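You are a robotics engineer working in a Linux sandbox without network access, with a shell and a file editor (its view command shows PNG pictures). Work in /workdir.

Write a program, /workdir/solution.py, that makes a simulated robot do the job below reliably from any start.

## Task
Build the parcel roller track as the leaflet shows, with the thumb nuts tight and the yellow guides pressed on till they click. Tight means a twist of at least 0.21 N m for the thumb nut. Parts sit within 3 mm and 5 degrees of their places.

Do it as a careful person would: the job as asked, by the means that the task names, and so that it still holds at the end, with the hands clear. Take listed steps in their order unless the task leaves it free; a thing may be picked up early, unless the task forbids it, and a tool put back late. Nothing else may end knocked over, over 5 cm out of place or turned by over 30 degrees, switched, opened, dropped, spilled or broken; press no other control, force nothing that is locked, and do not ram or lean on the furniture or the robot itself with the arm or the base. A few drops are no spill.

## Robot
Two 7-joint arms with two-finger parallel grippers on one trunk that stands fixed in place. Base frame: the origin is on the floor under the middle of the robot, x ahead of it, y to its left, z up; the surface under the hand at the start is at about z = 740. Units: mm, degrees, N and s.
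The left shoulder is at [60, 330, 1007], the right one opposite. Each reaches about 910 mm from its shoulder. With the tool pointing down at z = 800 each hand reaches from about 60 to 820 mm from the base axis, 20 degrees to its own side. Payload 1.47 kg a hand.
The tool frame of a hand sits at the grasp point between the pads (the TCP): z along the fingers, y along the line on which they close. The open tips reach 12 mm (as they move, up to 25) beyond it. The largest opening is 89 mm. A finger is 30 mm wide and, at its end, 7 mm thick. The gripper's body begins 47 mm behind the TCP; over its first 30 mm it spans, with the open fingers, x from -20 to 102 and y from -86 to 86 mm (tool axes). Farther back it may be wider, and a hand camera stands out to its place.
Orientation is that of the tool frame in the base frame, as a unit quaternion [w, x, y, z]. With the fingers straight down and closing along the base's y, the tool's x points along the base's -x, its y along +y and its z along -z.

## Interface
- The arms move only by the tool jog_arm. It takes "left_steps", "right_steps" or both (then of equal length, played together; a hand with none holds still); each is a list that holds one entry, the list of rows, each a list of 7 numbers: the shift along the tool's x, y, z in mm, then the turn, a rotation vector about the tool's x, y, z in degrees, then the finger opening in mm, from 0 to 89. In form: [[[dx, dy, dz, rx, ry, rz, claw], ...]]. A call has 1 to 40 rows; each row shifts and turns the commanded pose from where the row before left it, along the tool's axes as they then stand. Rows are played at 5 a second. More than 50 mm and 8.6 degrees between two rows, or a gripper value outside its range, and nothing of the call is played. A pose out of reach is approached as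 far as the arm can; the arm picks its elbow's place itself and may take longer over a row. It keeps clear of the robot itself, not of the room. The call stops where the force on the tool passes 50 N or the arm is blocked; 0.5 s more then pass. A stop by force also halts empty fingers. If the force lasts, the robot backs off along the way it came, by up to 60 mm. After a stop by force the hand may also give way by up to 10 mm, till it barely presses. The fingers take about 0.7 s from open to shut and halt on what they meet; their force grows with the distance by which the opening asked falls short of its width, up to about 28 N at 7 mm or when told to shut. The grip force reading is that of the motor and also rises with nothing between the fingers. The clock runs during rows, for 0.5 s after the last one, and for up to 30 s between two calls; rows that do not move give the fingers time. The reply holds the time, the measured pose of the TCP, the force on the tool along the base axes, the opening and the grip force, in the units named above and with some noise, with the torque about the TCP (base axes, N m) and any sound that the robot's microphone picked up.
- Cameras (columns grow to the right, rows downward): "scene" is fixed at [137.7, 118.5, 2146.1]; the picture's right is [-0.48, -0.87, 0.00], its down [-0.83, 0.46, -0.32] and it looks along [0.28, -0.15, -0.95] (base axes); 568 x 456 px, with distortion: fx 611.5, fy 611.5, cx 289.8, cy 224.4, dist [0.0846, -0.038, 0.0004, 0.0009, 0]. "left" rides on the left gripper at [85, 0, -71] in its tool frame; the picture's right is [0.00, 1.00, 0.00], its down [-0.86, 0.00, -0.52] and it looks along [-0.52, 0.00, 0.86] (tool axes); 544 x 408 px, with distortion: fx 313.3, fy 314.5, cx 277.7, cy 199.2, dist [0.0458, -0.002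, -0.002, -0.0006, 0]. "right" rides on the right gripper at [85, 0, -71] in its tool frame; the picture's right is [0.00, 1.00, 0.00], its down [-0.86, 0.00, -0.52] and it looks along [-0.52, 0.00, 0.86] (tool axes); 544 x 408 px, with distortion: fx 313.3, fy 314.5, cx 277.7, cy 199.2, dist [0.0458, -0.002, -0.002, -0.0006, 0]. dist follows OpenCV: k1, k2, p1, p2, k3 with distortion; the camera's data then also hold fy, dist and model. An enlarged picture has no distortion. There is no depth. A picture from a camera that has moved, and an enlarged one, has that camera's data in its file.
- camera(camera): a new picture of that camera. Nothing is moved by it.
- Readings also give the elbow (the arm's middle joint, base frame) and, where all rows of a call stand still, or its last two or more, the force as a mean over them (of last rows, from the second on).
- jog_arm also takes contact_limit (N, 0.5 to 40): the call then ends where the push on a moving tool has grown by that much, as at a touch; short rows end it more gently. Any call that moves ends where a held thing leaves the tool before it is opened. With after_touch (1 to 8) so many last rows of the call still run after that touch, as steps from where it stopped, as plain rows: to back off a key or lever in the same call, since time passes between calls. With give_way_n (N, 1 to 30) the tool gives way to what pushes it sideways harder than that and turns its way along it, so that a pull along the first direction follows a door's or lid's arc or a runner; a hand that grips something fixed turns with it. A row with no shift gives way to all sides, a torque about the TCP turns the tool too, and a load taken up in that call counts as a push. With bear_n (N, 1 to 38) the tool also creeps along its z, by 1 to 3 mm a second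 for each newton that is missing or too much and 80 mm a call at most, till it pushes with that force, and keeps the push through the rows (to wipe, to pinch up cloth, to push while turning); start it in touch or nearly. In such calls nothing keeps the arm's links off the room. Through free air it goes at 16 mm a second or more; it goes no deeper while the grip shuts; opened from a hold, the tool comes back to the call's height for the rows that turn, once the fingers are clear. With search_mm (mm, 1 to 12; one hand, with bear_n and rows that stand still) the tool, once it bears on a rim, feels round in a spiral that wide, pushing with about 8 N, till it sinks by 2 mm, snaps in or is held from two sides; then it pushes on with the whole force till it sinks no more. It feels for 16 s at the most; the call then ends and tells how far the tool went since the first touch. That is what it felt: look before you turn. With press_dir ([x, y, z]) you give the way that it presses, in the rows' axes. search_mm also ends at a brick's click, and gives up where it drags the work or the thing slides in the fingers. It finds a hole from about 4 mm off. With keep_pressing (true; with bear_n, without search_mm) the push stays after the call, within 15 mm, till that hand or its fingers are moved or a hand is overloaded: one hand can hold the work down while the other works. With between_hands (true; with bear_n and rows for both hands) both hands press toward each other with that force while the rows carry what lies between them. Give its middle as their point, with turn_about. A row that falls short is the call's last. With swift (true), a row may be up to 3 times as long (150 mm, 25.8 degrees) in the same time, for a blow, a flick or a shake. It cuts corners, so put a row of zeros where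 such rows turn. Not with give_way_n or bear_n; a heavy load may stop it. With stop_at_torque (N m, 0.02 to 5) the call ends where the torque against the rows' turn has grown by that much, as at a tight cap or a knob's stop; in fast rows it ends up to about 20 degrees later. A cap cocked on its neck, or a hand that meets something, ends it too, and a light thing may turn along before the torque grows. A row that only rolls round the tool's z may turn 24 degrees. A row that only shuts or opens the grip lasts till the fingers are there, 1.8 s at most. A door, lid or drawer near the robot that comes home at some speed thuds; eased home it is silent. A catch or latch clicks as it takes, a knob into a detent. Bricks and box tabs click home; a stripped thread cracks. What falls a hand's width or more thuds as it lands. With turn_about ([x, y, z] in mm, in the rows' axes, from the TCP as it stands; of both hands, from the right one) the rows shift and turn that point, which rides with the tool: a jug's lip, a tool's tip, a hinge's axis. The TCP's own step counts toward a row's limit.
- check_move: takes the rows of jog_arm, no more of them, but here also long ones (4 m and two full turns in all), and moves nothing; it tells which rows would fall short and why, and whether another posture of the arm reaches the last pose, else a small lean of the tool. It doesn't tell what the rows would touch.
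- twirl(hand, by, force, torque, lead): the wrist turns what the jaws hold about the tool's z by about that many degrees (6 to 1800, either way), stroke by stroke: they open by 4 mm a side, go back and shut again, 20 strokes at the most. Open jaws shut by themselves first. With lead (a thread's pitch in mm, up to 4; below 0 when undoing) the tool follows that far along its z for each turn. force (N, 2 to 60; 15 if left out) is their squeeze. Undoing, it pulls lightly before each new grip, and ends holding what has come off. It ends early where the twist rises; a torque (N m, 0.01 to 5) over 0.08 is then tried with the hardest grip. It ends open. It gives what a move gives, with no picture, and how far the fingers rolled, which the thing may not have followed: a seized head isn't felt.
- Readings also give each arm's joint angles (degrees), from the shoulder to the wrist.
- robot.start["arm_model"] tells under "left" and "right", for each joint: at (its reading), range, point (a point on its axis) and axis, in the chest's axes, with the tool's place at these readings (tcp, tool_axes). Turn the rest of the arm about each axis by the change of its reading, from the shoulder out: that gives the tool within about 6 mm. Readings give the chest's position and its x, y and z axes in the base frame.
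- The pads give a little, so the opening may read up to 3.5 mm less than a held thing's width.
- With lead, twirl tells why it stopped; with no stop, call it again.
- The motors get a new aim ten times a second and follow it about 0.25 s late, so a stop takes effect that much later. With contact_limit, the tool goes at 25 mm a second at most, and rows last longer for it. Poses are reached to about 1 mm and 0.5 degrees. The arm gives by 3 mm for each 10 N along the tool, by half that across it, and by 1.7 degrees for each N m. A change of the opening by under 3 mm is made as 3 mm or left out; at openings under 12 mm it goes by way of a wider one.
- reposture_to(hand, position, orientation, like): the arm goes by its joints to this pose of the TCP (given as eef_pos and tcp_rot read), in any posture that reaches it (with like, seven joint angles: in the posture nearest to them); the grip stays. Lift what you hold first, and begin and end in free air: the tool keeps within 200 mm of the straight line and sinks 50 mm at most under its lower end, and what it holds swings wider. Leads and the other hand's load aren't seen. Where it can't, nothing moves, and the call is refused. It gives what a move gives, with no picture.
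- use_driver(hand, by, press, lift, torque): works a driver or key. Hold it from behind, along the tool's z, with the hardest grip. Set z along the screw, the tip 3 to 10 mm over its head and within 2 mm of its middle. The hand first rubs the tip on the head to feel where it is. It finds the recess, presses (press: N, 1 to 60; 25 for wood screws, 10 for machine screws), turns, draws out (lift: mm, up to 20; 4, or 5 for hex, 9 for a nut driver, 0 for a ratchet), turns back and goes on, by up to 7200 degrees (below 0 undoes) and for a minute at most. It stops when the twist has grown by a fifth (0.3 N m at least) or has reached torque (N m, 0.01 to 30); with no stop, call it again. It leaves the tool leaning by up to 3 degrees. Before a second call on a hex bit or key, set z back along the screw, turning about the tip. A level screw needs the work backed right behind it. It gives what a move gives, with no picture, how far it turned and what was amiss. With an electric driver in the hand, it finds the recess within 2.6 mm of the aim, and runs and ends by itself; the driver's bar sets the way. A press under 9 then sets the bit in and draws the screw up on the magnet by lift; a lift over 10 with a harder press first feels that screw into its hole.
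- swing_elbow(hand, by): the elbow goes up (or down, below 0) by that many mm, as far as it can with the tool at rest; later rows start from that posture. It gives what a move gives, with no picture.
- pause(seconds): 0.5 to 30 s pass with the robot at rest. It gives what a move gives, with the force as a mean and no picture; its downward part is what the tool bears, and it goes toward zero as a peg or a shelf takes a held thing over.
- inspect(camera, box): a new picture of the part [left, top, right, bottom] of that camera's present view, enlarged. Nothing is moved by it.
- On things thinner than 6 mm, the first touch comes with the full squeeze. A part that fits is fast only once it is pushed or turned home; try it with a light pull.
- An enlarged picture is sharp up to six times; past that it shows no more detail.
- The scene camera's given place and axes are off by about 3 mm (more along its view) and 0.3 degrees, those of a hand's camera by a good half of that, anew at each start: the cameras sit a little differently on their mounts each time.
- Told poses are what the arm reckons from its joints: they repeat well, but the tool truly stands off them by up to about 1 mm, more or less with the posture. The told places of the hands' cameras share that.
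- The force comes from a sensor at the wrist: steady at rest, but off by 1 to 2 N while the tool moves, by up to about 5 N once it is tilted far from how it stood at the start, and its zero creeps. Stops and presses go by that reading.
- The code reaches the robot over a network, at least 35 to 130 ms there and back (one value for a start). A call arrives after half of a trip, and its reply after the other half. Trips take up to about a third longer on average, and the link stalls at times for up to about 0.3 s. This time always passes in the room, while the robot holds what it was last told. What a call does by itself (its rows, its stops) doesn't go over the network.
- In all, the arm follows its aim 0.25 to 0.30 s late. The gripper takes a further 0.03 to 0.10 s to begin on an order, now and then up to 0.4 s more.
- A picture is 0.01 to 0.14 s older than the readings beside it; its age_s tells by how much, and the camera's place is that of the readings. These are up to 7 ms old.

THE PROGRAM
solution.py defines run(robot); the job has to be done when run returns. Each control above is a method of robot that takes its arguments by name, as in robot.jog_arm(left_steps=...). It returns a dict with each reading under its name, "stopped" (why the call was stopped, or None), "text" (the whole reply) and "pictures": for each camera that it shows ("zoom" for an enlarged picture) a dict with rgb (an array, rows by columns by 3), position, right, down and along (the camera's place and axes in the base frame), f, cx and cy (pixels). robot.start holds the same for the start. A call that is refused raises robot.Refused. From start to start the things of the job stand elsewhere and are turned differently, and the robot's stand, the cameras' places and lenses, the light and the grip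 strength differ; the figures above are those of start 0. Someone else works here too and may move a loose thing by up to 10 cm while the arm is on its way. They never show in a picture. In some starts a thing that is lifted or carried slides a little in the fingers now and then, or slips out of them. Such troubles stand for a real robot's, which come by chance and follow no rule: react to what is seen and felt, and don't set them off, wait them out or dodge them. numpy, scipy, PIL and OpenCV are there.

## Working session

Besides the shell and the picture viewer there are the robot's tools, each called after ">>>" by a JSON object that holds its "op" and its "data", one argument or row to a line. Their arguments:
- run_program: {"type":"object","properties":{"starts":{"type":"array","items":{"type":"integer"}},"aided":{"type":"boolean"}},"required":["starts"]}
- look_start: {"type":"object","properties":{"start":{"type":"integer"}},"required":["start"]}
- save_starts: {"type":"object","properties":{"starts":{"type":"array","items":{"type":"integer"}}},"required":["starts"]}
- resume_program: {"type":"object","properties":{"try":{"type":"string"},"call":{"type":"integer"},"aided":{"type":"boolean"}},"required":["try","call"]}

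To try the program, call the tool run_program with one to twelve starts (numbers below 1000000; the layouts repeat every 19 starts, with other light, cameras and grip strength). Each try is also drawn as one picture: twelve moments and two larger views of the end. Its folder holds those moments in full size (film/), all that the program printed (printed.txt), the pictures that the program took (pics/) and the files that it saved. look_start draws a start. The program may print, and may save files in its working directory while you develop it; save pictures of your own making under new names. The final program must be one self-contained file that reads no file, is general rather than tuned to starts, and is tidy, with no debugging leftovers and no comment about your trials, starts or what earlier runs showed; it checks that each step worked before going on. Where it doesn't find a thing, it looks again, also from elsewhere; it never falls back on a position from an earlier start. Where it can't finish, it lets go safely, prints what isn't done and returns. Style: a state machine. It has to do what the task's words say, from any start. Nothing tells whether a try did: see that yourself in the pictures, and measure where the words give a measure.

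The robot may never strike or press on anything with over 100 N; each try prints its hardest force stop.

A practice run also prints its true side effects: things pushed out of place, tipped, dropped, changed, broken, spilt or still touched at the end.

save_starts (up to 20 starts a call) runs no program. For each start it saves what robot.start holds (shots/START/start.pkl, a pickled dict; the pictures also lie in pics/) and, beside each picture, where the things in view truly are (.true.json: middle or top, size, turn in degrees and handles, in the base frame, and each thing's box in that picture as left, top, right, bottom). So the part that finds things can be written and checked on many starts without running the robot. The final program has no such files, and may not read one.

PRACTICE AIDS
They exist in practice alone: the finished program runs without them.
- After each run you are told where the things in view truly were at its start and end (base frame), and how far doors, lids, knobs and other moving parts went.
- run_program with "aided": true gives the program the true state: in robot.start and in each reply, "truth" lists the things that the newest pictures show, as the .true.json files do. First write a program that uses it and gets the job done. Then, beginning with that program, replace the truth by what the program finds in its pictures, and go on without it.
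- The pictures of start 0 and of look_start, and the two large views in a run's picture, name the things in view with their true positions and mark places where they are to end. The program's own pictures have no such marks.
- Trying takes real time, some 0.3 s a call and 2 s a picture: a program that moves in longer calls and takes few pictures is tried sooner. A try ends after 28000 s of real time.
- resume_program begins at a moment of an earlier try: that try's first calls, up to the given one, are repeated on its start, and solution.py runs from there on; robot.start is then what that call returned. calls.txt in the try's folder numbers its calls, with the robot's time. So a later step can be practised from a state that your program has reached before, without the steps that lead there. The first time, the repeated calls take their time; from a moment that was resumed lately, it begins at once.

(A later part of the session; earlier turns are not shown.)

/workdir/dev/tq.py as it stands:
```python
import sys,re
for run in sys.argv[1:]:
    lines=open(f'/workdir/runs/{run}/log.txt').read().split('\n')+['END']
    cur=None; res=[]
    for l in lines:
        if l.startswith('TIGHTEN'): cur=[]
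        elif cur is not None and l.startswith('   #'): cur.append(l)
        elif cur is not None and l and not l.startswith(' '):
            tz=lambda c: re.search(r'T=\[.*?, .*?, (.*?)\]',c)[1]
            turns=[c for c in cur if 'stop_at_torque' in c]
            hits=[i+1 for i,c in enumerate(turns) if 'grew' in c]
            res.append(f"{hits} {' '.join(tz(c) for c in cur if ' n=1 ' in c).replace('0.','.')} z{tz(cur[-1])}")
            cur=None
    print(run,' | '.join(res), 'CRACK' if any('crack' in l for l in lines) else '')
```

```bash
cd /workdir && python dev/tq.py runs/043_* | tail -14; grep -n -B14 -A12 "fell short" runs/043_start407/log.txt | cut -c1-220
```

```text
419-   #343 t=709.1 jog_arm r n=4 {'stop_at_torque': 0.25} p=[746.2, -20.7, 805.2] F=[-2.1, -1.4, 0.0] T=[-0.23, -0.12, 0.05] w=31.9  
420-   #344 t=712.2 jog_arm r n=6  p=[745.8, -19.9, 806.0] F=[-2.4, -0.3, -0.2] T=[-0.05, 0.01, 0.02] w=33.2  
421-   #345 t=714.5 jog_arm r n=4 {'stop_at_torque': 0.25} p=[746.9, -20.0, 804.1] F=[0.1, 1.0, -1.9] T=[-0.13, -0.13, 0.0] w=32.3  
422-   #346 t=717.5 jog_arm r n=6  p=[745.7, -20.4, 807.2] F=[-2.4, -0.8, 0.4] T=[-0.01, 0.01, 0.01] w=33.2  
423-   #347 t=718.9 jog_arm r n=4 {'stop_at_torque': 0.25} p=[747.0, -19.2, 808.8] F=[3.4, 2.0, 0.0] T=[0.32, 0.5, -0.11] w=31.2 stopped in row 4 (right hand): the torque grew by the amount asked; the commanded pose is n
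424-   #348 t=722.9 jog_arm r n=6  p=[746.2, -20.1, 804.8] F=[1.5, 1.5, 0.3] T=[0.02, 0.0, 0.0] w=32.8  
425-   #349 t=724.6 jog_arm r n=1  p=[746.2, -20.0, 804.8] F=[-1.9, -0.6, 3.7] T=[-0.2, -0.01, 0.19] w=32.8  
426-   #350 t=725.5 jog_arm r n=1  p=[746.2, -19.9, 804.7] F=[-0.6, 0.3, 3.9] T=[-0.26, 0.07, 0.31] w=32.3  
427-   #351 t=726.4 jog_arm r n=1  p=[746.4, -19.9, 804.7] F=[-0.3, 0.5, 3.3] T=[-0.24, 0.05, 0.36] w=32.3  
428-   #352 t=727.6 jog_arm r n=2  p=[745.6, -20.4, 802.1] F=[-0.2, 0.2, -0.1] T=[-0.01, -0.04, 0.01] w=41.6  
429-CHOOSE call 352 t=728 cpu=63 slot 5 thumb nut
430-LOOK call 352 t=728 cpu=63 slot 6 thumb nut
431-  plan PLACE right cost 0.2 open 51 tool-in-part [0.0, -0.0, 29.9, 180.0, 0.0, 0.0] grip [456.3, 1.1, 797.4, 180.0, 0.0, 25.3] goal [619.1, -17.3, 784.3, -0.0, 0.0, 29.8] slack 198,73
432-   #353 t=733.0 jog_arm r n=22  p=[444.2, -5.5, 843.1] F=[-0.6, -0.3, -0.1] T=[0.05, -0.1, 0.02] w=88.9  
433:PRINT Trouble in LOOK: the right arm fell short
434-!! TROUBLE in LOOK
435-RECOVER call 353 t=733 cpu=63 slot 6 thumb nut
436-   #354 t=734.1 jog_arm r n=2  p=[444.3, -5.4, 843.3] F=[-0.4, -0.4, 0.0] T=[0.07, -0.07, 0.02] w=88.9  
437-   #355 t=736.0 jog_arm r n=6  p=[427.1, -20.4, 960.2] F=[-0.5, -0.6, -0.1] T=[0.09, -0.08, 0.01] w=88.9  
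438-   #356 t=738.3 reposture_to r n=0  p=[259.3, -520.1, 999.7] F=[-0.4, -0.5, -0.2] T=[0.09, -0.07, 0.02] w=88.9  
439-CHECK_BED call 356 t=738 cpu=63 slot 6 thumb nut
440-   #357 t=740.2 reposture_to r n=0  p=[524.8, -207.4, 960.0] F=[-0.4, 0.0, 0.0] T=[0.04, -0.08, 0.02] w=88.9  
441-   #358 t=742.2 jog_arm r n=7  p=[675.5, -169.7, 967.4] F=[-0.2, 0.2, 0.2] T=[-0.02, -0.04, 0.01] w=88.9  
442-   #359 camera right
443-  track match 0.69/560 change [1.04, 0.49, -0.16, 0.0, 0.0, -0.03] bed [685.1, -170.6, 755.8, 0.0, 0.0, -90.2]
444-SURVEY call 359 t=742 cpu=64 slot 6 thumb nut
445-   #360 t=746.0 jog_arm r n=7  p=[524.5, -208.9, 960.1] F=[-0.4, -0.5, -0.1] T=[0.08, -0.08, 0.01] w=88.9  Traceback (most recent call last):
  File "/workdir/dev/tq.py", line 3, in <module>
    lines=open(f'/workdir/runs/{run}/log.txt').read().split('\n')+['END']
          ~~~~^^^^^^^^^^^^^^^^^^^^^^^^^^^^^^^^
FileNotFoundError: [Errno 2] No such file or directory: '/workdir/runs/runs/043_start400/log.txt'
```

```bash
cd /workdir && cat dev/src/10_shapes.py dev/src/25_table.py
```

```text
# --------------------------------------------------------------------------------------------
# Models of the things
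# --------------------------------------------------------------------------------------------

METAL, BLACK, YELLOW, RED, BLUE, WHITE, SHADE = range(7)


def block(xs, ys, zs):
    return np.array(list(itertools.product(xs, ys, zs)), float)


def lathe(profile, at=(0.0, 0.0), sides=24, lobes=0.0):
    """Corners of a round body along z from (radius, z) pairs; lobes is the height of six ribs."""
    angle = np.arange(sides) * 2 * np.pi / sides
    ribs = lobes * np.cos(6 * angle)
    return np.vstack([np.c_[at[0] + (r + ribs) * np.cos(angle), at[1] + (r + ribs) * np.sin(angle),
                            np.full(sides, z)] for r, z in profile])


class Solid:
    """A convex piece of a thing, in one paint."""

    def __init__(self, paint, corners):
        self.paint, self.corners = paint, np.asarray(corners, float)
        self.hull = ConvexHull(self.corners)
        planes = np.unique(self.hull.equations.round(4), axis=0)
        self.normals, self.offsets = planes[:, :3], planes[:, 3]

    def depth(self, points):
        """How far outside the points lie; below 0 is inside."""
        return (points @ self.normals.T + self.offsets).max(axis=-1)

    def hides(self, eye, points):
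        at_eye = self.normals @ eye + self.offsets + 0.04
        fall = at_eye - (points @ self.normals.T + self.offsets + 0.04)
        crossing = at_eye / np.where(np.abs(fall) < 1e-9, 1e-9, fall)
        enters = np.where(fall > -1e-9, crossing, 0.0).max(axis=1).clip(min=0.0)
        leaves = np.where(fall <= -1e-9, crossing, 1.0).min(axis=1).clip(max=1.0)
        return enters < leaves

    def cover(self, points, up, margin):
        """How far the points have to go along up for all to stay clear of the solid by margin."""
        rate = self.normals @ up
        rate[np.abs(rate) < 1e-6] = 1e-6
        crossing = (margin - self.offsets - points @ self.normals.T) / rate
        enters, leaves = crossing[:, rate < 0].max(axis=1), crossing[:, rate > 0].min(axis=1)
        return leaves[enters < leaves].max(initial=-np.inf)

    def edge_samples(self):
        """Rows of: point, step along the edge, the normals of its two faces, paint."""
        rows, normals, facets = [], self.hull.equations[:, :3], self.hull.simplices
        for a, neighbours in enumerate(self.hull.neighbors):
            for b in neighbours[neighbours > a]:
                if normals[a] @ normals[b] < 0.9999:
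                    start, end = self.corners[np.intersect1d(facets[a], facets[b])]
                    count = math.ceil(np.linalg.norm(end - start) ** 0.6 / 1.2)
                    step = (end - start) / count
                    rows += [np.r_[start + (k + 0.5) * step, step, normals[a], normals[b],
                                   self.paint] for k in range(count)]
        return np.array(rows)


class Shape:
    """A thing as a union of convex solids."""

    def __init__(self, solids):
        self.solids = solids
        self.corners = np.vstack([solid.corners for solid in solids])
        self.low, self.high = self.corners.min(axis=0), self.corners.max(axis=0)
        self.size = self.high - self.low
        self.box = block(*zip(self.low, self.high))

    @cached_property
    def edges(self):
        """Samples of the edges that are not buried in another solid."""
        kept = []
        for solid in self.solids:
            rows = solid.edge_samples()
            for other in self.solids:
                if other is not solid:
                    rows = rows[other.depth(rows[:, :3]) > 0.03]
            kept.append(rows)
        return np.vstack(kept)

    @cached_property
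    def skin(self):
        """Points on the shape, about 4 mm apart along its edges."""
        points = np.vstack([self.corners, self.edges[:, :3]])
        return points[np.unique((points / 4).round(), axis=0, return_index=True)[1]]

    def moved(self, pose):
        return Shape([Solid(solid.paint, place(pose, solid.corners)) for solid in self.solids])

    def laid(self, rotation):
        """The shape turned, with its origin in the middle of its box."""
        turned = self.moved(rotation)
        return turned.moved(shift(*-(turned.low + turned.high) / 2))


KNOB_Z = 10.0       # the middle of a thumb nut's knob, over the middle of the nut
STUD_X, STUD_Y, STUD_HEIGHT, SOCKET_X = 152.0, 66.0, 17.0, 152.0
NOTCH_XS = 38.0 * np.arange(-3, 4)
LIP_HEIGHT = 5.5
MAT_RANGES = ((-451, 451), (-231, 131))     # along the bed's x and y, as it lies at the start
TABLE_RANGES = ((-660, 660), (-262, 230))
LEAFLET_RANGES = ((-300, 300), (145, 545))


def room_shape():
    """The table, the mat and the leaflet's tent, in the frame of the bed at the start."""
    table, (front, back) = TABLE_Z - BED_Z, LEAFLET_RANGES[1]
    tent = (front, table), ((front + back) / 2, 140), (back, table)
    return Shape([Solid(SHADE, block((-1000, 1000), (-400, 800), (-60, table))),
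                  Solid(SHADE, block(*MAT_RANGES, (table, MAT_Z - BED_Z))),
                  Solid(WHITE, [(x, y, z) for x in LEAFLET_RANGES[0] for y, z in tent])])


def bed_shape():
    """The bed; its origin is the middle of its top and x runs along the arrow."""
    solids = [Solid(BLUE, block((-180, 180), (-85, 85), (-7, 0))),
              Solid(WHITE, block((-60, 20), (-8, 8), (0.1, 0.2))),
              Solid(WHITE, [(x, y, z) for x, y in ((18, -22.5), (18, 22.5), (60, 0))
                            for z in (0.1, 0.2)]),
              Solid(BLUE, block((SOCKET_X - 9.4, SOCKET_X + 9.4), (-28.4, 28.4), (-1, 19.7))),
              Solid(METAL, block((SOCKET_X - 9.5, SOCKET_X + 9.5), (-28.5, 28.5), (19.8, 19.9)))]
    for at in itertools.product((-STUD_X, STUD_X), (-STUD_Y, STUD_Y)):
        solids.append(Solid(METAL, lathe([(3.9, -1), (3.9, STUD_HEIGHT - 0.7)], at, sides=12)))
    return Shape(solids)


def rail_shape():
    solids = [Solid(METAL, block((-166, 166), (-13, 13), (0, 4))),
              Solid(METAL, block((-128, 128), (-4, 4), (2, 19)))]
    walls = np.r_[-128.0, NOTCH_XS, 128.0]
    for left, right in zip(walls, walls[1:]):
        start, end = float(left > -128), float(right < 128)
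        solids.append(Solid(METAL, np.vstack([
            block((left + 3.3 * start, right - 3.3 * end), (-4, 4), (2, 26)),
            block((left + 6.3 * start, right - 6.3 * end), (-4, 4), (34,))])))
    for x in (-STUD_X, STUD_X):
        solids.append(Solid(SHADE, lathe([(4.8, 4.1), (4.8, 4.2)], (x, 0), sides=12)))
    return Shape(solids)


def nut_shape():
    return Shape([Solid(BLACK, lathe([(8.6, 0), (8.6, 20)])),
                  Solid(BLACK, lathe([(12.7, 17.5), (14.85, 23.5), (14.85, 33.7), (13.5, 37)],
                                     sides=36, lobes=0.8))])


def roller_shape():
    solids = [Solid(METAL, lathe([(11.55, -56), (12.55, -55), (12.55, 55), (11.55, 56)]))]
    for end in (-1, 1):
        collar = lathe([(5, 55.5 * end), (5, 60.5 * end), (4.5, 61 * end)], sides=12)
        axle = lathe([(2.85, 60.5 * end), (2.85, 71 * end)], sides=12)
        solids += [Solid(BLACK, collar), Solid(METAL, axle)]
    return Shape(solids).moved(turn(y=90))


def guide_shape():
    """A bar, and under it the two lips that snap onto a rail."""
    bar = block((-127.3, 127.3), (-6.6, 6.6), (LIP_HEIGHT, 21))
    lips = [block((-125.8, 125.8), (4.3 * side, 6.55 * side), (0, 6)) for side in (-1, 1)]
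    return Shape([Solid(YELLOW, corners) for corners in (bar, *lips)])


def stop_shape():
    return Shape([Solid(RED, np.vstack([block((-25, 25), (-6, 6), (-29, 29)),
                                        block((-23.5, 23.5), (-4.5, 4.5), (-31, 31))]))])


def tip_reach(opening):
    """How far the finger tips stand beyond the TCP."""
    return float(np.interp(opening, (0, 20, 35, 45, 60, 89), (23.9, 24.8, 24.2, 23.1, 20.7, 12.0)))


def finger_blocks(opening):
    """Corners of the fingers' tips, shanks and links, in the tool frame."""
    inner, tip = opening / 2, tip_reach(opening)
    pieces = []
    for side in (-1, 1):
        def slab(thickness, *heights):
            return block((-15, 15), (side * inner, side * (inner + thickness)), heights)
        pieces += [slab(6.5, tip, tip - 18), slab(12, tip - 17, tip - 40),
                   np.vstack([slab(16, tip - 38), slab(48 - inner / 4, tip - 68)])]
    return pieces


@lru_cache
def hand_points(opening):
    """Points on the fingers, the gripper's body, its camera and the wrist, in the tool frame."""
    pieces = finger_blocks(opening) + [block((-20, 20), (-60, 60), (-47, -110)),
                                       block((20, 102), (-18, 18), (-50, -95)),
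                                       block((-45, 45), (-45, 45), (-110, -250))]
    shape = Shape([Solid(BLACK, corners) for corners in pieces])
    return np.vstack([shape.corners, shape.skin])


def open_finger_tips():
    """The outline of the fully open finger tips that a hand camera sees, in the tool frame."""
    solids = []
    for side in (-1, 1):
        solids += [Solid(BLACK, block((-0.7, 14.3), (side * 46.3, side * 52.45), (-5.4, 11.55))),
                   Solid(BLACK, block((-14.7, 13.3), (side * 44.45, side * 47.3), (-21.4, 11.05)))]
    shape = Shape(solids).moved(invert(CAMERA_TILT) @ shift(0.42, 0, -0.69))
    x, _, z = place(CAMERA_TILT, shape.edges[:, :3]).T
    shape.edges = shape.edges[(z > -5) | ((x < -2) & (z > -20))]
    return shape


CAMERA_TILT = turn(y=-31.2)
CAMERA_IN_TOOL = shift(85, 0, -71) @ CAMERA_TILT @ turn(z=90)
OPEN_FINGER_TIPS = open_finger_tips()
ROOM, BED = room_shape(), bed_shape()
CHOCKS = Shape([Solid(SHADE, block((-29, 29), (-18, 18), (-12.3, -4.7)))])      # under a roller


@dataclass(frozen=True, eq=False)
class Lie:
    """A way in which a part can rest. Its z is up, and the fingers close on it along y."""
    shape: Shape
    roll: float             # about x, from the upright lie to this one
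    width: float            # between the pads
    depth: float            # of the finger tips under its top
    spots: tuple = (0,)     # along x, where it may be gripped
    ways: tuple = (0,)      # headings to try, from that of its look from above
    leaning: tuple = (0, 0)     # about x and y, by which it leans at rest
    is_round: bool = False


def make_lie(shape, rotation, *rest, **named):
    return Lie(shape.laid(turn(z=rotation[2]) @ turn(*rotation[:2])), rotation[0], *rest, **named)


@dataclass(frozen=True, eq=False)
class Kind:
    name: str
    paint: int
    lies: tuple             # the upright one first
    bar: tuple              # length and width of its look from above, and that look's height
    entry: float            # how far it sinks between first meeting its place and resting there
    proud: float            # how much too high it rests until it is made fast
    pecks: tuple            # steps along x and y and about z by which to feel for its place
    bedding: float = 0      # the push with which the hand that holds it sets it in
    push: float = 0         # the most that it takes to press it home
    passing: tuple = ()     # how far from its middle two hands grip it, to turn it over

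    @property
    def upright(self):
        return self.lies[0]

    @property
    def is_long(self):
        return self.upright.shape.size[0] > 100


RAIL_SPOTS = (0, -19, 19, -57, 57, -95, 95)
GUIDE_SPOTS = (0, -25, 25, -55, 55, -75, 75)
RAIL = Kind("rail", METAL,
            (make_lie(rail_shape(), (0, 0, 0), 8, 24, RAIL_SPOTS),
             make_lie(rail_shape(), (90, 0, 0), 34, 14, RAIL_SPOTS[:3], (0, 180), (16.7, 0))),
            (332, 26, 753), 17, 0, (1.2, 1.2, 0.4), passing=(19, 57))
NUT = Kind("thumb nut", BLACK,
           (make_lie(nut_shape(), (0, 0, 0), 31, 13, ways=(0, 30), is_round=True),
            make_lie(nut_shape(), (0, 90, 0), 31, 22, (5,), tuple(range(0, 360, 30)), (0, -16.5)),
            make_lie(nut_shape(), (0, 180, 0), 31, 30, ways=(0, 30), is_round=True)),
           (26, 26, 774), 6, 7, (1.5, 1.5, 0))
ROLLER = Kind("roller", METAL,
              (make_lie(roller_shape(), (0, 0, 0), 25, 16, (0, -15, 15, -30, 30)),),
              (113, 25, 762), 15, 0, (1.2, 1.5, 0))
GUIDE = Kind("side guide", YELLOW,
             (make_lie(guide_shape(), (0, 0, 0), 14, 12, GUIDE_SPOTS),
              make_lie(guide_shape(), (90, 0, 0), 21, 11, GUIDE_SPOTS, (0, 180)),
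              make_lie(guide_shape(), (180, 0, 0), 14, 16, GUIDE_SPOTS)),
             (256, 14, 760), 4, 1.3, (0, 1.3, 0.5), bedding=8, push=34, passing=(75, 75))
STOP = Kind("end stop", RED,
            (make_lie(stop_shape(), (0, 0, 0), 12, 22, ways=(0, 90)),
             make_lie(stop_shape(), (0, 90, 0), 12, 22, (0, 15), (0, 90)),
             make_lie(stop_shape(), (90, 0, 90), 50, 10, (0, 15), (0, 45, 90, 135))),
            (50, 14, 775), 20, 0, (1.3, 1.3, 0), bedding=24, push=24)
# --------------------------------------------------------------------------------------------
# What is known of the table
# --------------------------------------------------------------------------------------------

@dataclass(eq=False)
class Part:
    """A loose part. pose is that of its lie's shape."""
    kind: Kind
    lie: Lie
    pose: np.ndarray


@dataclass(eq=False)
class Slot:
    """A place on the bed. Its poses are in the bed's frame."""
    kind: Kind
    home: np.ndarray
    found: np.ndarray = None    # where its part was last seen; None while it is empty
    engaged: bool = False       # whether making it fast has begun
    done: bool = False
    tries: int = 0
    doubt: str = ""             # what may be wrong with it


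def make_slots():
    """All places in the leaflet's order; within a step the far side and the arrow's head first."""
    sides, across = (STUD_Y, -STUD_Y), turn(z=90)
    return [*(Slot(RAIL, shift(0, y, 17)) for y in sides),
            *(Slot(NUT, shift(x, y, 22.5)) for x in (STUD_X, -STUD_X) for y in sides),
            *(Slot(ROLLER, shift(x, 0, 22) @ across) for x in NOTCH_XS[::-1]),
            *(Slot(GUIDE, shift(0, y, 39.5)) for y in sides),
            Slot(STOP, shift(SOCKET_X, 0, 31) @ across)]


def on_mat(bed):
    """The bed's pose, set level and at the height that it has on the mat."""
    return raised(levelled(bed), BED_Z - bed[2, 3])


def within(ranges, points):
    return np.all([(low <= points[..., axis]) & (points[..., axis] <= high)
                   for axis, (low, high) in enumerate(ranges)], axis=0)


def overlap(things, points, margin, way=(0, 0, 1)):
    """How far the points have to go along way to clear the (shape, pose) pairs; below 0 they do."""
    most = -np.inf
    for shape, pose in things:
        local, up = place(invert(pose), points), way @ pose[:3, :3]
        reach = margin + 1 + 60 * math.hypot(*up[:2])
        near = local[np.all((local > shape.low - (reach, reach, np.inf))
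                            & (local < shape.high + (reach, reach, 200)), axis=1)]
        if len(near):
            most = max(most, *(solid.cover(near, up, margin) for solid in shape.solids))
    return most


class Table:
    """The poses of the room, the bed, the parts laid on it and the loose parts."""

    def __init__(self, bed):
        self.room = self.bed = on_mat(bed)
        self.slots, self.loose, self.chocks = make_slots(), [], []
        self.failed_grips = []  # poses of the tool
        self.awkward = []       # poses of parts that gave trouble
        self.track = BED        # the bed with the rails and rollers that lie on it

    def slots_of(self, kind):
        return [slot for slot in self.slots if slot.kind is kind]

    def empty_slots(self, kind):
        return [slot for slot in self.slots_of(kind) if slot.found is None]

    def laid(self, *kinds, but=None):
        return [(slot.kind.upright.shape, self.bed @ slot.found) for slot in self.slots
                if slot.found is not None and slot is not but and (slot.kind in kinds or not kinds)]

    def assembly(self, but=None):
        return [(BED, self.bed), *self.laid(but=but)]

    def built(self, *kinds):
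        """The bed with what is laid on it, as one shape."""
        parts = [shape.moved(invert(self.bed) @ pose) for shape, pose in self.laid(*kinds)]
        return Shape([solid for shape in (BED, *parts) for solid in shape.solids])

    def things(self, but=None):
        """All that a hand has to stay clear of, but for one slot's or one loose part."""
        rollers = [levelled(part.pose) for part in self.loose if part.kind is ROLLER]
        return [(ROOM, self.room), *self.assembly(but),
                *((CHOCKS, pose) for pose in self.chocks + rollers),
                *((part.lie.shape, part.pose) for part in self.loose if part is not but)]

    def part_for(self, slot):
        """The loose part to take next.

        Parts that gave trouble come last and those on the bed first; else all trips are kept short.
        """
        ranks = {part: (sum(apart(part.pose, pose) < 15 for pose in self.awkward),
                        not self.over_bed(part.pose[:3, 3]))
                 for part in self.loose if part.kind is slot.kind}
        parts = [part for part, rank in ranks.items() if rank == min(ranks.values())]
        slots = self.empty_slots(slot.kind)[:len(parts)]
        trips = [[apart(part.pose, self.bed @ other.home) ** 2 * (1.2 if other is slot else 1)
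                  for part in parts] for other in slots]
        return parts[linear_sum_assignment(trips)[1][0]] if parts else None

    def record(self, slot, found):
        slot.found = found
        if slot.kind is RAIL and found is not None:
            slot.found = shift(*found[:2, 3], slot.home[2, 3]) @ turn(z=heading_of(found[:3, 0]))
        if slot.kind in (RAIL, ROLLER):
            self.track = self.built(RAIL, ROLLER)

    def seat(self, slot):
        """Where the slot's part belongs in the bed's frame, given how its rails truly lie."""
        rails = [rail for rail in self.slots_of(RAIL) if slot.kind is ROLLER
                 or (slot.kind is GUIDE and rail.home[1, 3] == slot.home[1, 3])]
        offsets = [untwist(rail.found @ invert(rail.home)) for rail in rails]
        return twist(np.mean(offsets, axis=0)) @ slot.home if rails else slot.home

    def misfit(self, slot, found):
        """By how much a part is off its seat: sideways, in height and in angle."""
        if found is None:
            return math.inf, math.inf, math.inf
        off, axis = invert(self.seat(slot)) @ found, 2 if slot.kind is NUT else 0
        return math.hypot(*off[:2, 3]), off[2, 3], angle_between(off[:3, axis], np.eye(3)[axis])

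    def bears(self, part):
        """Whether the part is in an empty place, or both its halves rest on something."""
        if any(apart(part.pose, seat) < 4 + part.kind.entry / 2 for seat in self.open_seats(part)):
            return True
        firm, skin = [(ROOM, self.room), *self.assembly()], part.lie.shape.skin
        props = firm + [(CHOCKS, pose) for pose in self.chocks]
        return all(overlap(firm, half, 0.0) < 5.5 and overlap(props, half, 0.0) > -4
                   for side in (-1, 1) for half in [place(part.pose, skin[side * skin[:, 0] > 0])])

    def open_seats(self, part):
        """The poses that an upright part would have in the empty places for it."""
        return [raised(self.bed @ slot.home, part.kind.proud)
                for slot in self.empty_slots(part.kind) if part.lie is part.kind.upright]

    def spans(self, part):
        """Whether the part is over the table."""
        return within(TABLE_RANGES, place(invert(self.room), part.pose[:3, 3]))

    def over_mat(self, points):
        return within(MAT_RANGES, place(invert(self.room), points))

    def over_bed(self, points):
        return within(zip(BED.low[:2], BED.high[:2]), place(invert(self.bed), points))

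    def grounded(self, lie, pose):
        """The lie at the pose's place and heading, on table, mat or bed; over a step it slopes."""
        pose = levelled(pose)
        xs = np.linspace(-1, 1, 60) * lie.shape.high[0]
        line = place(pose, np.outer(xs, (1, 0, 0)))
        ground = np.select([self.over_bed(line), self.over_mat(line)], [BED_Z, MAT_Z], TABLE_Z)
        slopes = (ground[30:] - ground[:30, None]) / (xs[30:] - xs[:30, None])
        middles = ground[:30, None] - slopes * xs[:30, None]
        pitch = np.clip(math.degrees(math.atan(slopes.flat[middles.argmax()])), -8, 8)
        leaning = turn(*lie.leaning)
        pose[2, 3] = middles.max() - place(leaning, lie.shape.corners)[:, 2].min()
        return pose @ turn(y=-pitch) @ leaning

    def rests(self, part, eye):
        """The part, where the eye sees it: on the ground, on what is built, or in an empty place.

        There a rail or a roller may have gone down at one end only, and a rail that has tipped
        over on the bed may lean on a stud or on the socket.
        """
        seen, shape = part.pose[:3, 3], part.lie.shape
        sight = (eye - seen) / (eye[2] - seen[2])
        rest = part.pose
        for _ in range(3):
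            rest = self.grounded(part.lie, rest)
            rest[:3, 3] = seen + (rest[2, 3] - seen[2]) * sight
        found = [rest]
        keel = np.outer(np.linspace(-0.8, 0.8, 41), (shape.high[0], 0, 0)) + (0, 0, shape.low[2])
        rise = overlap(self.assembly(), place(levelled(rest), keel), 0.0, sight)
        if rise > 5:
            found.append(shift(*rise * sight) @ levelled(rest) @ turn(*part.lie.leaning))
        if part.lie is RAIL.lies[1] and self.over_bed(seen):
            found.append(shift(*8 * sight) @ rest @ turn(x=-50))
        ends_up = (0, -1, 1) if part.kind in (RAIL, ROLLER) else (0,)
        for seat, end_up in itertools.product(self.open_seats(part), ends_up):
            rise = end_up * part.kind.entry
            there = seen + (seat[2, 3] + abs(rise) / 2 - seen[2]) * sight
            if math.dist(there[:2], seat[:2, 3]) < 20:
                found.append(shift(*there) @ turn(z=heading_of(part.pose[:3, 0]))
                             @ turn(y=math.degrees(rise / (0.92 * shape.size[0]))))
        return [replace(part, pose=pose) for pose in found]
```

```bash
cd /workdir && cat dev/tq.py; python dev/tq.py $(ls runs | grep ^043_) | tail -14; grep -n "#353" -A0 runs/043_start407/calls.txt | head -3; sed -n '353,354p' runs/043_start407/calls.txt | cut -c1-600
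```

```text
import sys,re
for run in sys.argv[1:]:
    lines=open(f'/workdir/runs/{run}/log.txt').read().split('\n')+['END']
    cur=None; res=[]
    for l in lines:
        if l.startswith('TIGHTEN'): cur=[]
        elif cur is not None and l.startswith('   #'): cur.append(l)
        elif cur is not None and l and not l.startswith(' '):
            tz=lambda c: re.search(r'T=\[.*?, .*?, (.*?)\]',c)[1]
            turns=[c for c in cur if 'stop_at_torque' in c]
            hits=[i+1 for i,c in enumerate(turns) if 'grew' in c]
            res.append(f"{hits} {' '.join(tz(c) for c in cur if ' n=1 ' in c).replace('0.','.')} z{tz(cur[-1])}")
            cur=None
    print(run,' | '.join(res), 'CRACK' if any('crack' in l for l in lines) else '')
043_start400 [30] .41 z0.0 | [32] .31 .25 .39 z0.0 | [30] .26 .32 z-0.02 | [32] .3 .23 .32 .43 z0.0 
043_start401 [31] .24 .28 .32 .37 z0.0 | [32] .35 z-0.01 | [31] .13 .15 .21 .3 .4 z-0.01 | [32] .22 .31 .39 z0.0 
043_start402 [32] .32 .27 .39 z0.01 | [32] .36 z0.01 | [32] .37 z0.01 | [32] .42 z0.02 
043_start403 [32] .44 z0.0 | [32] .33 .23 .39 z0.0 | [32] .41 z-0.01 | [32] .26 .24 .25 .35 z-0.02 
043_start404 [32] .32 .29 .39 z0.0 | [32] .39 z0.02 | [32] .27 .23 .37 z-0.02 | [32] .34 z-0.02 
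043_start405 [32] .28 .3 .3 .43 z0.01 | [32] .23 .28 .35 .44 z0.02 | [30] .21 .33 z0.0 | [32] .38 z0.0 
043_start406 [32] .39 z0.01 | [32] .35 .15 .35 .42 z0.0 | [32] .23 .25 .3 .39 z-0.02 | [32] .33 z-0.01 
043_start407 [32] .39 z0.01 | [32] .24 .33 .39 z0.02 | [30] .19 .31 .36 z0.01 | [32] .4 z0.0 
043_start408 [32] .33 .25 .38 z0.0 | [32] .32 .33 z-0.01 | [32] .52 z0.0 | [32] .26 .36 z-0.01 
043_start409 [31] .34 .26 .41 z0.01 | [32] .19 .35 z0.0 | [31] .19 .2 .28 .35 z-0.01 | [32] .35 z-0.02 
043_start410 [32] .35 z-0.01 | [32] .32 .32 .28 .47 z-0.01 | [31] .23 .26 .21 .41 z0.0 | [32] .27 .28 .31 .37 z0.0 
043_start411 [32] .22 .3 .33 .43 z0.0 | [32] .21 .38 z0.0 | [32] .51 z0.0 | [32] .15 .21 .32 .44 z-0.01 
353 733.0 s jog_arm
354 734.1 s jog_arm
```

```bash
cd /workdir && cat dev/src/30_survey.py
```

```text
# --------------------------------------------------------------------------------------------
# Vision: finding things anywhere on the table
# --------------------------------------------------------------------------------------------

def stitch(whole, tiles, zoom=2.6):
    """One large view without distortion, from enlarged parts of the picture whole."""
    height, width = (round(zoom * size) for size in whole["rgb"].shape[:2])
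    f, cx, cy = zoom * whole["f"], zoom * whole["cx"], zoom * whole["cy"]
    total, weight = np.zeros((height, width, 3), np.float32), np.zeros((height, width), np.float32)
    for tile in tiles:
        scale = f / tile["f"]
        warp = np.array([[scale, 0, cx - 0.5 - scale * (tile["cx"] - 0.5)],
                         [0, scale, cy - 0.5 - scale * (tile["cy"] - 0.5)]])
        inside = np.pad(np.ones(np.subtract(tile["rgb"].shape[:2], 20), np.uint8), 10)
        fade = cv2.warpAffine(cv2.distanceTransform(inside, cv2.DIST_L1, 3), warp, (width, height))
        total += cv2.warpAffine(tile["rgb"], warp, (width, height)) * fade[..., None]
        weight += fade
    view = View({**tiles[0], "rgb": total / weight.clip(min=1e-3)[..., None],
                 "f": f, "fy": f, "cx": cx, "cy": cy})
    view.blind[weight < 1] = 1
    return view


def bar_candidates(view, paint, bar, centre, ranges, count):
    """The best (likeness, pose) pairs where the view, from above, shows a bar of this paint."""
    length, width, height = bar
    cell = 2.0 if width < 100 else 5.0
    xs, ys = (np.arange(low, high, cell) for low, high in ranges)
    corner = shift(*centre[:2, 3], height) @ turn(z=heading_of(centre[:3, 0])) @ shift(xs[0], ys[0])
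    uv = view.pixel(place(corner, np.dstack([*np.meshgrid(xs - xs[0], ys - ys[0]),
                                             np.zeros((len(ys), len(xs)))])))
    seen = view.shows(uv)
    layers = sample(np.ascontiguousarray(view.paints[..., paint]), uv) * seen
    if paint == METAL:
        layers = np.dstack([layers, edge_field(sample(view.rgb, uv)) * seen[..., None]])
    long, wide = round(length / cell), round(width / cell)
    side = math.ceil(math.hypot(len(xs), len(ys)))
    best, best_angle = np.zeros(seen.shape, np.float32), np.zeros(seen.shape)
    for angle in np.arange(0, 180, 180 / round(long * 0.7) if length > width else 180):
        warp = cv2.getRotationMatrix2D((len(xs) / 2, len(ys) / 2), angle, 1.0)
        warp[:, 2] += (side - len(xs)) / 2, (side - len(ys)) / 2
        turned = cv2.warpAffine(layers, warp, (side, side))
        if paint == METAL:
            double = math.radians(2 * angle)
            across = turned[..., 1] * math.cos(double) + turned[..., 2] * math.sin(double)
            sides = cv2.dilate(cv2.blur(-across, (long, 1)), np.ones((3, 1)))
            ends = cv2.dilate(cv2.blur(across, (1, wide)), np.ones((1, 3)))
            score = cv2.blur(turned[..., 0], (long, wide)) * sum(
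                np.roll(edge, way * (size // 2), axis).clip(min=0) / 4
                for edge, size, axis in ((sides, wide, 0), (ends, long, 1)) for way in (-1, 1))
        else:
            inner = cv2.boxFilter(turned, -1, (long, wide), normalize=False)
            outer = cv2.boxFilter(turned, -1, (long + 12, wide + 12), normalize=False)
            score = inner / (long * wide) - 0.5 * (outer - inner) / (12 * (long + wide + 12))
        score = cv2.warpAffine(score, warp, seen.shape[::-1], flags=cv2.WARP_INVERSE_MAP)
        best_angle[score > best] = angle
        best = np.maximum(best, score)
    found = []
    while len(found) < count and best.max() > 0.2:
        row, column = np.unravel_index(best.argmax(), best.shape)
        angle = best_angle[row, column]
        found.append((best.max(), corner @ shift(column * cell, row * cell) @ turn(z=angle)))
        spot = ((float(column), float(row)), (max(long / 2, 12), max(wide, 10)), angle)
        cv2.fillConvexPoly(best, cv2.boxPoints(spot).round().astype(np.int32), 0.0)
    return found


def find_track(view, track):
    """The pose of the track, which is the bed with what is on it, in a wide view; or None."""
    fits = []
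    for _, pose in bar_candidates(view, BLUE, (*BED.size[:2], BED_Z), np.eye(4),
                                  ((300, 1050), (-600, 600)), 2):
        for way in (0, 180):
            rough = search([view], track, pose @ turn(z=way), (15, 15, 0, 0, 0, 4))
            fits.append(refine([view], track, rough, (10, 10, 5, 0.05, 0.05, 3)))
    best = max(fits, key=lambda fit: fit.match, default=None)
    return best.pose if best and best.match > SEEN else None


LEVEL_SPREAD = (10, 10, 0.05, 0.05, 0.05, 10)
FREE_SPREAD = (10, 10, 4, 4, 2, 10)


def best_fit(views, starts, spans, table):
    """The part that fits best within spans (x, y, heading) of one of the starts, and its fit.

    starts holds (part, slant) pairs; one with a slant may leave its rest, and counts for less.
    """
    others, results, (x, y, swing) = table.assembly(), [], spans
    for part, slant in starts:
        shape = part.lie.shape
        rough = search(views, shape, part.pose, (x, y, 1.5 * slant, 0, slant, swing), others)
        fit = refine(views, shape, rough, FREE_SPREAD if slant else LEVEL_SPREAD, others)
        part = replace(part, pose=fit.pose)
        doubt = (0.05 * (part.lie is not part.kind.upright) + 0.08 * bool(slant)
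                 + 0.25 * (not table.bears(part)))
        results.append((fit.match - doubt, part, fit))
    return max(results, key=lambda result: result[0])[1:]


def fit_resting(view, kind, guess, table, close_up):
    """The part that rests near the guessed pose in any of its lies, and its fit."""
    parts = [Part(kind, lie, levelled(guess) @ turn(z=way))
             for lie in kind.lies for way in lie.ways]
    starts = [(rest, slant) for part in parts for rest in table.rests(part, view.pose[:3, 3])
              for slant in ((0, 12) if close_up else (0,))]
    swing = math.degrees(30 / kind.upright.shape.size[0]) if kind.is_long else 16
    return best_fit([view], starts, (18, 14, swing), table)


def fit_best(view, kind, guesses, table, close_up):
    """The best result of fit_resting for the guesses; from afar the first good one will do."""
    best = None
    for guess in guesses:
        part, fit = fit_resting(view, kind, guess, table, close_up)
        if best is None or fit.match > best[1].match:
            best = part, fit
        if fit.match > WELL_SEEN and not close_up:
            break
    return best


def look_alikes(kind, guess):
    """The guess and, for a rail, the poses that its even row of notches can be mistaken for."""
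    return [guess @ shift(x) for x in ((0, 38, -38, 76, -76) if kind is RAIL else (0,))]


def fit_closely(views, part, table):
    """A part that is known to a few mm as close views show it. A slight slant is taken for none."""
    spans, box = (5, 5, 2), part.lie.shape.box
    rests = [(rest, 0) for rest in table.rests(part, views[0].pose[:3, 3])]
    resting, _ = best_fit(views, rests, spans, table)
    best, _ = best_fit(views, [(resting, 0), (part, 5)], spans, table)
    rise = np.abs(place(best.pose, box) - place(resting.pose, box))[:, 2].max()
    return way_up(views, best if rise > 6.5 else resting)


def way_up(views, part):
    """A guide with the lie that its upper face shows: plain, with its channel or with its seam."""
    if part.kind is not GUIDE:
        return part
    upright, on_side, upside_down = GUIDE.lies
    ys = np.arange(-6.5, 6.6, 0.5)
    face = block(np.arange(-110, 111, 5), ys, part.lie.shape.high[2:]).reshape(-1, len(ys), 3)
    lines = [sample(view.rgb, uv)[view.shows(uv).all(axis=1)] @ (1, 1, -0.5)
             for view in views for uv in [view.pixel(place(part.pose, face))]]
    profiles = np.array([np.median(rows / rows.max(axis=1, keepdims=True).clip(min=1.0), axis=0)
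                         for rows in lines if len(rows) > 8])
    if not len(profiles):
        return part
    if part.lie is on_side:
        seam_on_left = profiles.mean(axis=0)[ys > 3].min() < profiles.mean(axis=0)[ys < -3].min()
        return replace(part, pose=part.pose @ turn(z=0 if seam_on_left else 180))
    rims = np.minimum(np.maximum.accumulate(profiles, axis=1),
                      np.maximum.accumulate(profiles[:, ::-1], axis=1)[:, ::-1])
    return replace(part, lie=upside_down if (rims - profiles).max() > 0.09 else upright)


def fit_held(view, lie, pose):
    """The pose of a part in the fingers, where it may have slid or swung; None if not seen."""
    spread, fits = (3, 0.3, 1, 0.05, 1, 0.2), []
    for way in lie.ways if lie.is_round else (0,):
        kept = refine([view], lie.shape, pose @ turn(z=way), spread)
        rough = search([view], lie.shape, kept.pose, (12, 1.5, 12, 0, 10, 0))
        slid = refine([view], lie.shape, rough, spread)
        fits += [(fit.match + bonus, fit.pose @ turn(z=-way))
                 for fit, bonus in ((kept, 0.1), (slid, 0.0)) if fit.match > PLAINLY_SEEN]
    return max(fits, key=lambda entry: entry[0])[1] if fits else None


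def shows_guide_end(camera, pose):
    """Whether a hand camera has a clear view of an end face of the upright guide at the pose."""
    eye = place(invert(pose), camera[:3, 3])
    corner = GUIDE.upright.shape.high * (np.sign(eye[0]), 0, 1)
    _, y, z = place(invert(camera) @ pose, corner)
    return abs(eye[0]) - abs(corner[0]) > 0.28 * math.dist(eye, corner) and -0.56 * z < y < 0.3 * z


def fit_held_guide(view, lie, pose):
    """Like fit_held for a plain bar, which shows a slide only by where its yellow ends."""
    shape = lie.shape
    if lie is GUIDE.upright and shows_guide_end(view.pose, pose):
        side, slides = np.sign(place(invert(pose), view.pose[:3, 3])[0]), np.linspace(-14, 14, 141)
        under_bar = block(side * (shape.high[0] + slides), (0,), (shape.low[2] + LIP_HEIGHT,))
        yellow = sample(view.paints[..., YELLOW].copy(), view.pixel(place(pose, under_bar))) > 0.5
        if yellow[-1] or not yellow.any():
            return None
        pose = pose @ shift(side * slides[yellow].max())
    rough = search([view], shape, pose, (0, 1.5, 0, 0, 0, 0.6))
    return refine([view], shape, rough, (0.02, 0.3, 0.02, 0.05, 0.02, 0.2)).pose


def fit_finger_tips(views):
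    """The open finger tips as views show them whose poses are given in the tool frame."""
    starts = [search(views, OPEN_FINGER_TIPS, CAMERA_TILT @ shift(z=depth), (6, 6, 0, 0, 0, 0))
              for depth in range(-8, 9, 2)]
    fits = [refine(views, OPEN_FINGER_TIPS, start, (4, 4, 4, 0.05, 0.05, 0.2), prior=CAMERA_TILT)
            for start in starts]
    return max(fits, key=lambda fit: fit.match)


def paint_out_assembly(view, table):
    """Keeps what is laid already from being taken for a loose part."""
    for (shape, pose), paint in itertools.product(table.assembly(), (METAL, BLACK, YELLOW, RED)):
        bodies = [place(pose, solid.corners) for solid in shape.solids if solid.paint == paint]
        view.paints[view.mask(bodies) > 0, paint] = 0.0


def find_parts(views, table, phantoms, known):
    """The loose parts still to be laid, as (sureness, part) pairs; known holds those seen before.

    What is found is painted out, so that it is not taken for something else; rails are sought
    again once the rollers are. phantoms holds parts that a closer look did not bear out.
    """
    for view in views:
        paint_out_assembly(view, table)
    for kind in (GUIDE, STOP, RAIL, NUT, ROLLER, RAIL):
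        wanted = len(table.empty_slots(kind))
        rated = [(sureness, part) for sureness, part in known if part.kind is kind]
        guesses = [(likeness, guess, view)
                   for view in views if len(surest(rated, WELL_SEEN)) < wanted
                   for likeness, guess in bar_candidates(view, kind.paint, kind.bar, table.room,
                                                         TABLE_RANGES, wanted + 10)]
        for _, guess, view in sorted(guesses, key=lambda entry: -entry[0])[:2 * wanted + 10]:
            if len(surest(rated, WELL_SEEN)) >= wanted:
                break
            part, fit = fit_best(view, kind, look_alikes(kind, guess), table, False)
            printed = within(LEAFLET_RANGES, place(invert(table.room), part.pose[:3, 3]))
            doubts = printed + sum(phantom.kind is kind and apart(phantom.pose, part.pose) < 15
                                   for phantom in phantoms)
            if fit.amount > 10 and table.spans(part):
                rated.append((fit.match * 0.5 ** doubts, part))
        known = [entry for entry in known if entry[1].kind is not kind]
        known += surest(rated, 0.2)[:wanted]
        for view, (_, part) in itertools.product(views, surest(rated, PLAINLY_SEEN)[:wanted]):
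            view.paints[view.mask([place(part.pose, part.lie.shape.corners)]) > 0] = 0.0
    return known


def surest(rated, least):
    """Of (sureness, part) pairs those above least that do not clash, the surest first."""
    chosen = []
    for sureness, part in sorted(rated, key=lambda entry: -entry[0]):
        if sureness > least and not any(clash(part, other) for _, other in chosen):
            chosen.append((sureness, part))
    return chosen


def clash(a, b):
    """Whether two parts would have to be in the same place."""
    offset = place(invert(b.pose), a.pose[:3, 3])
    return bool(np.all(np.abs(offset[:2]) < 0.75 * b.lie.shape.size[:2]))
```

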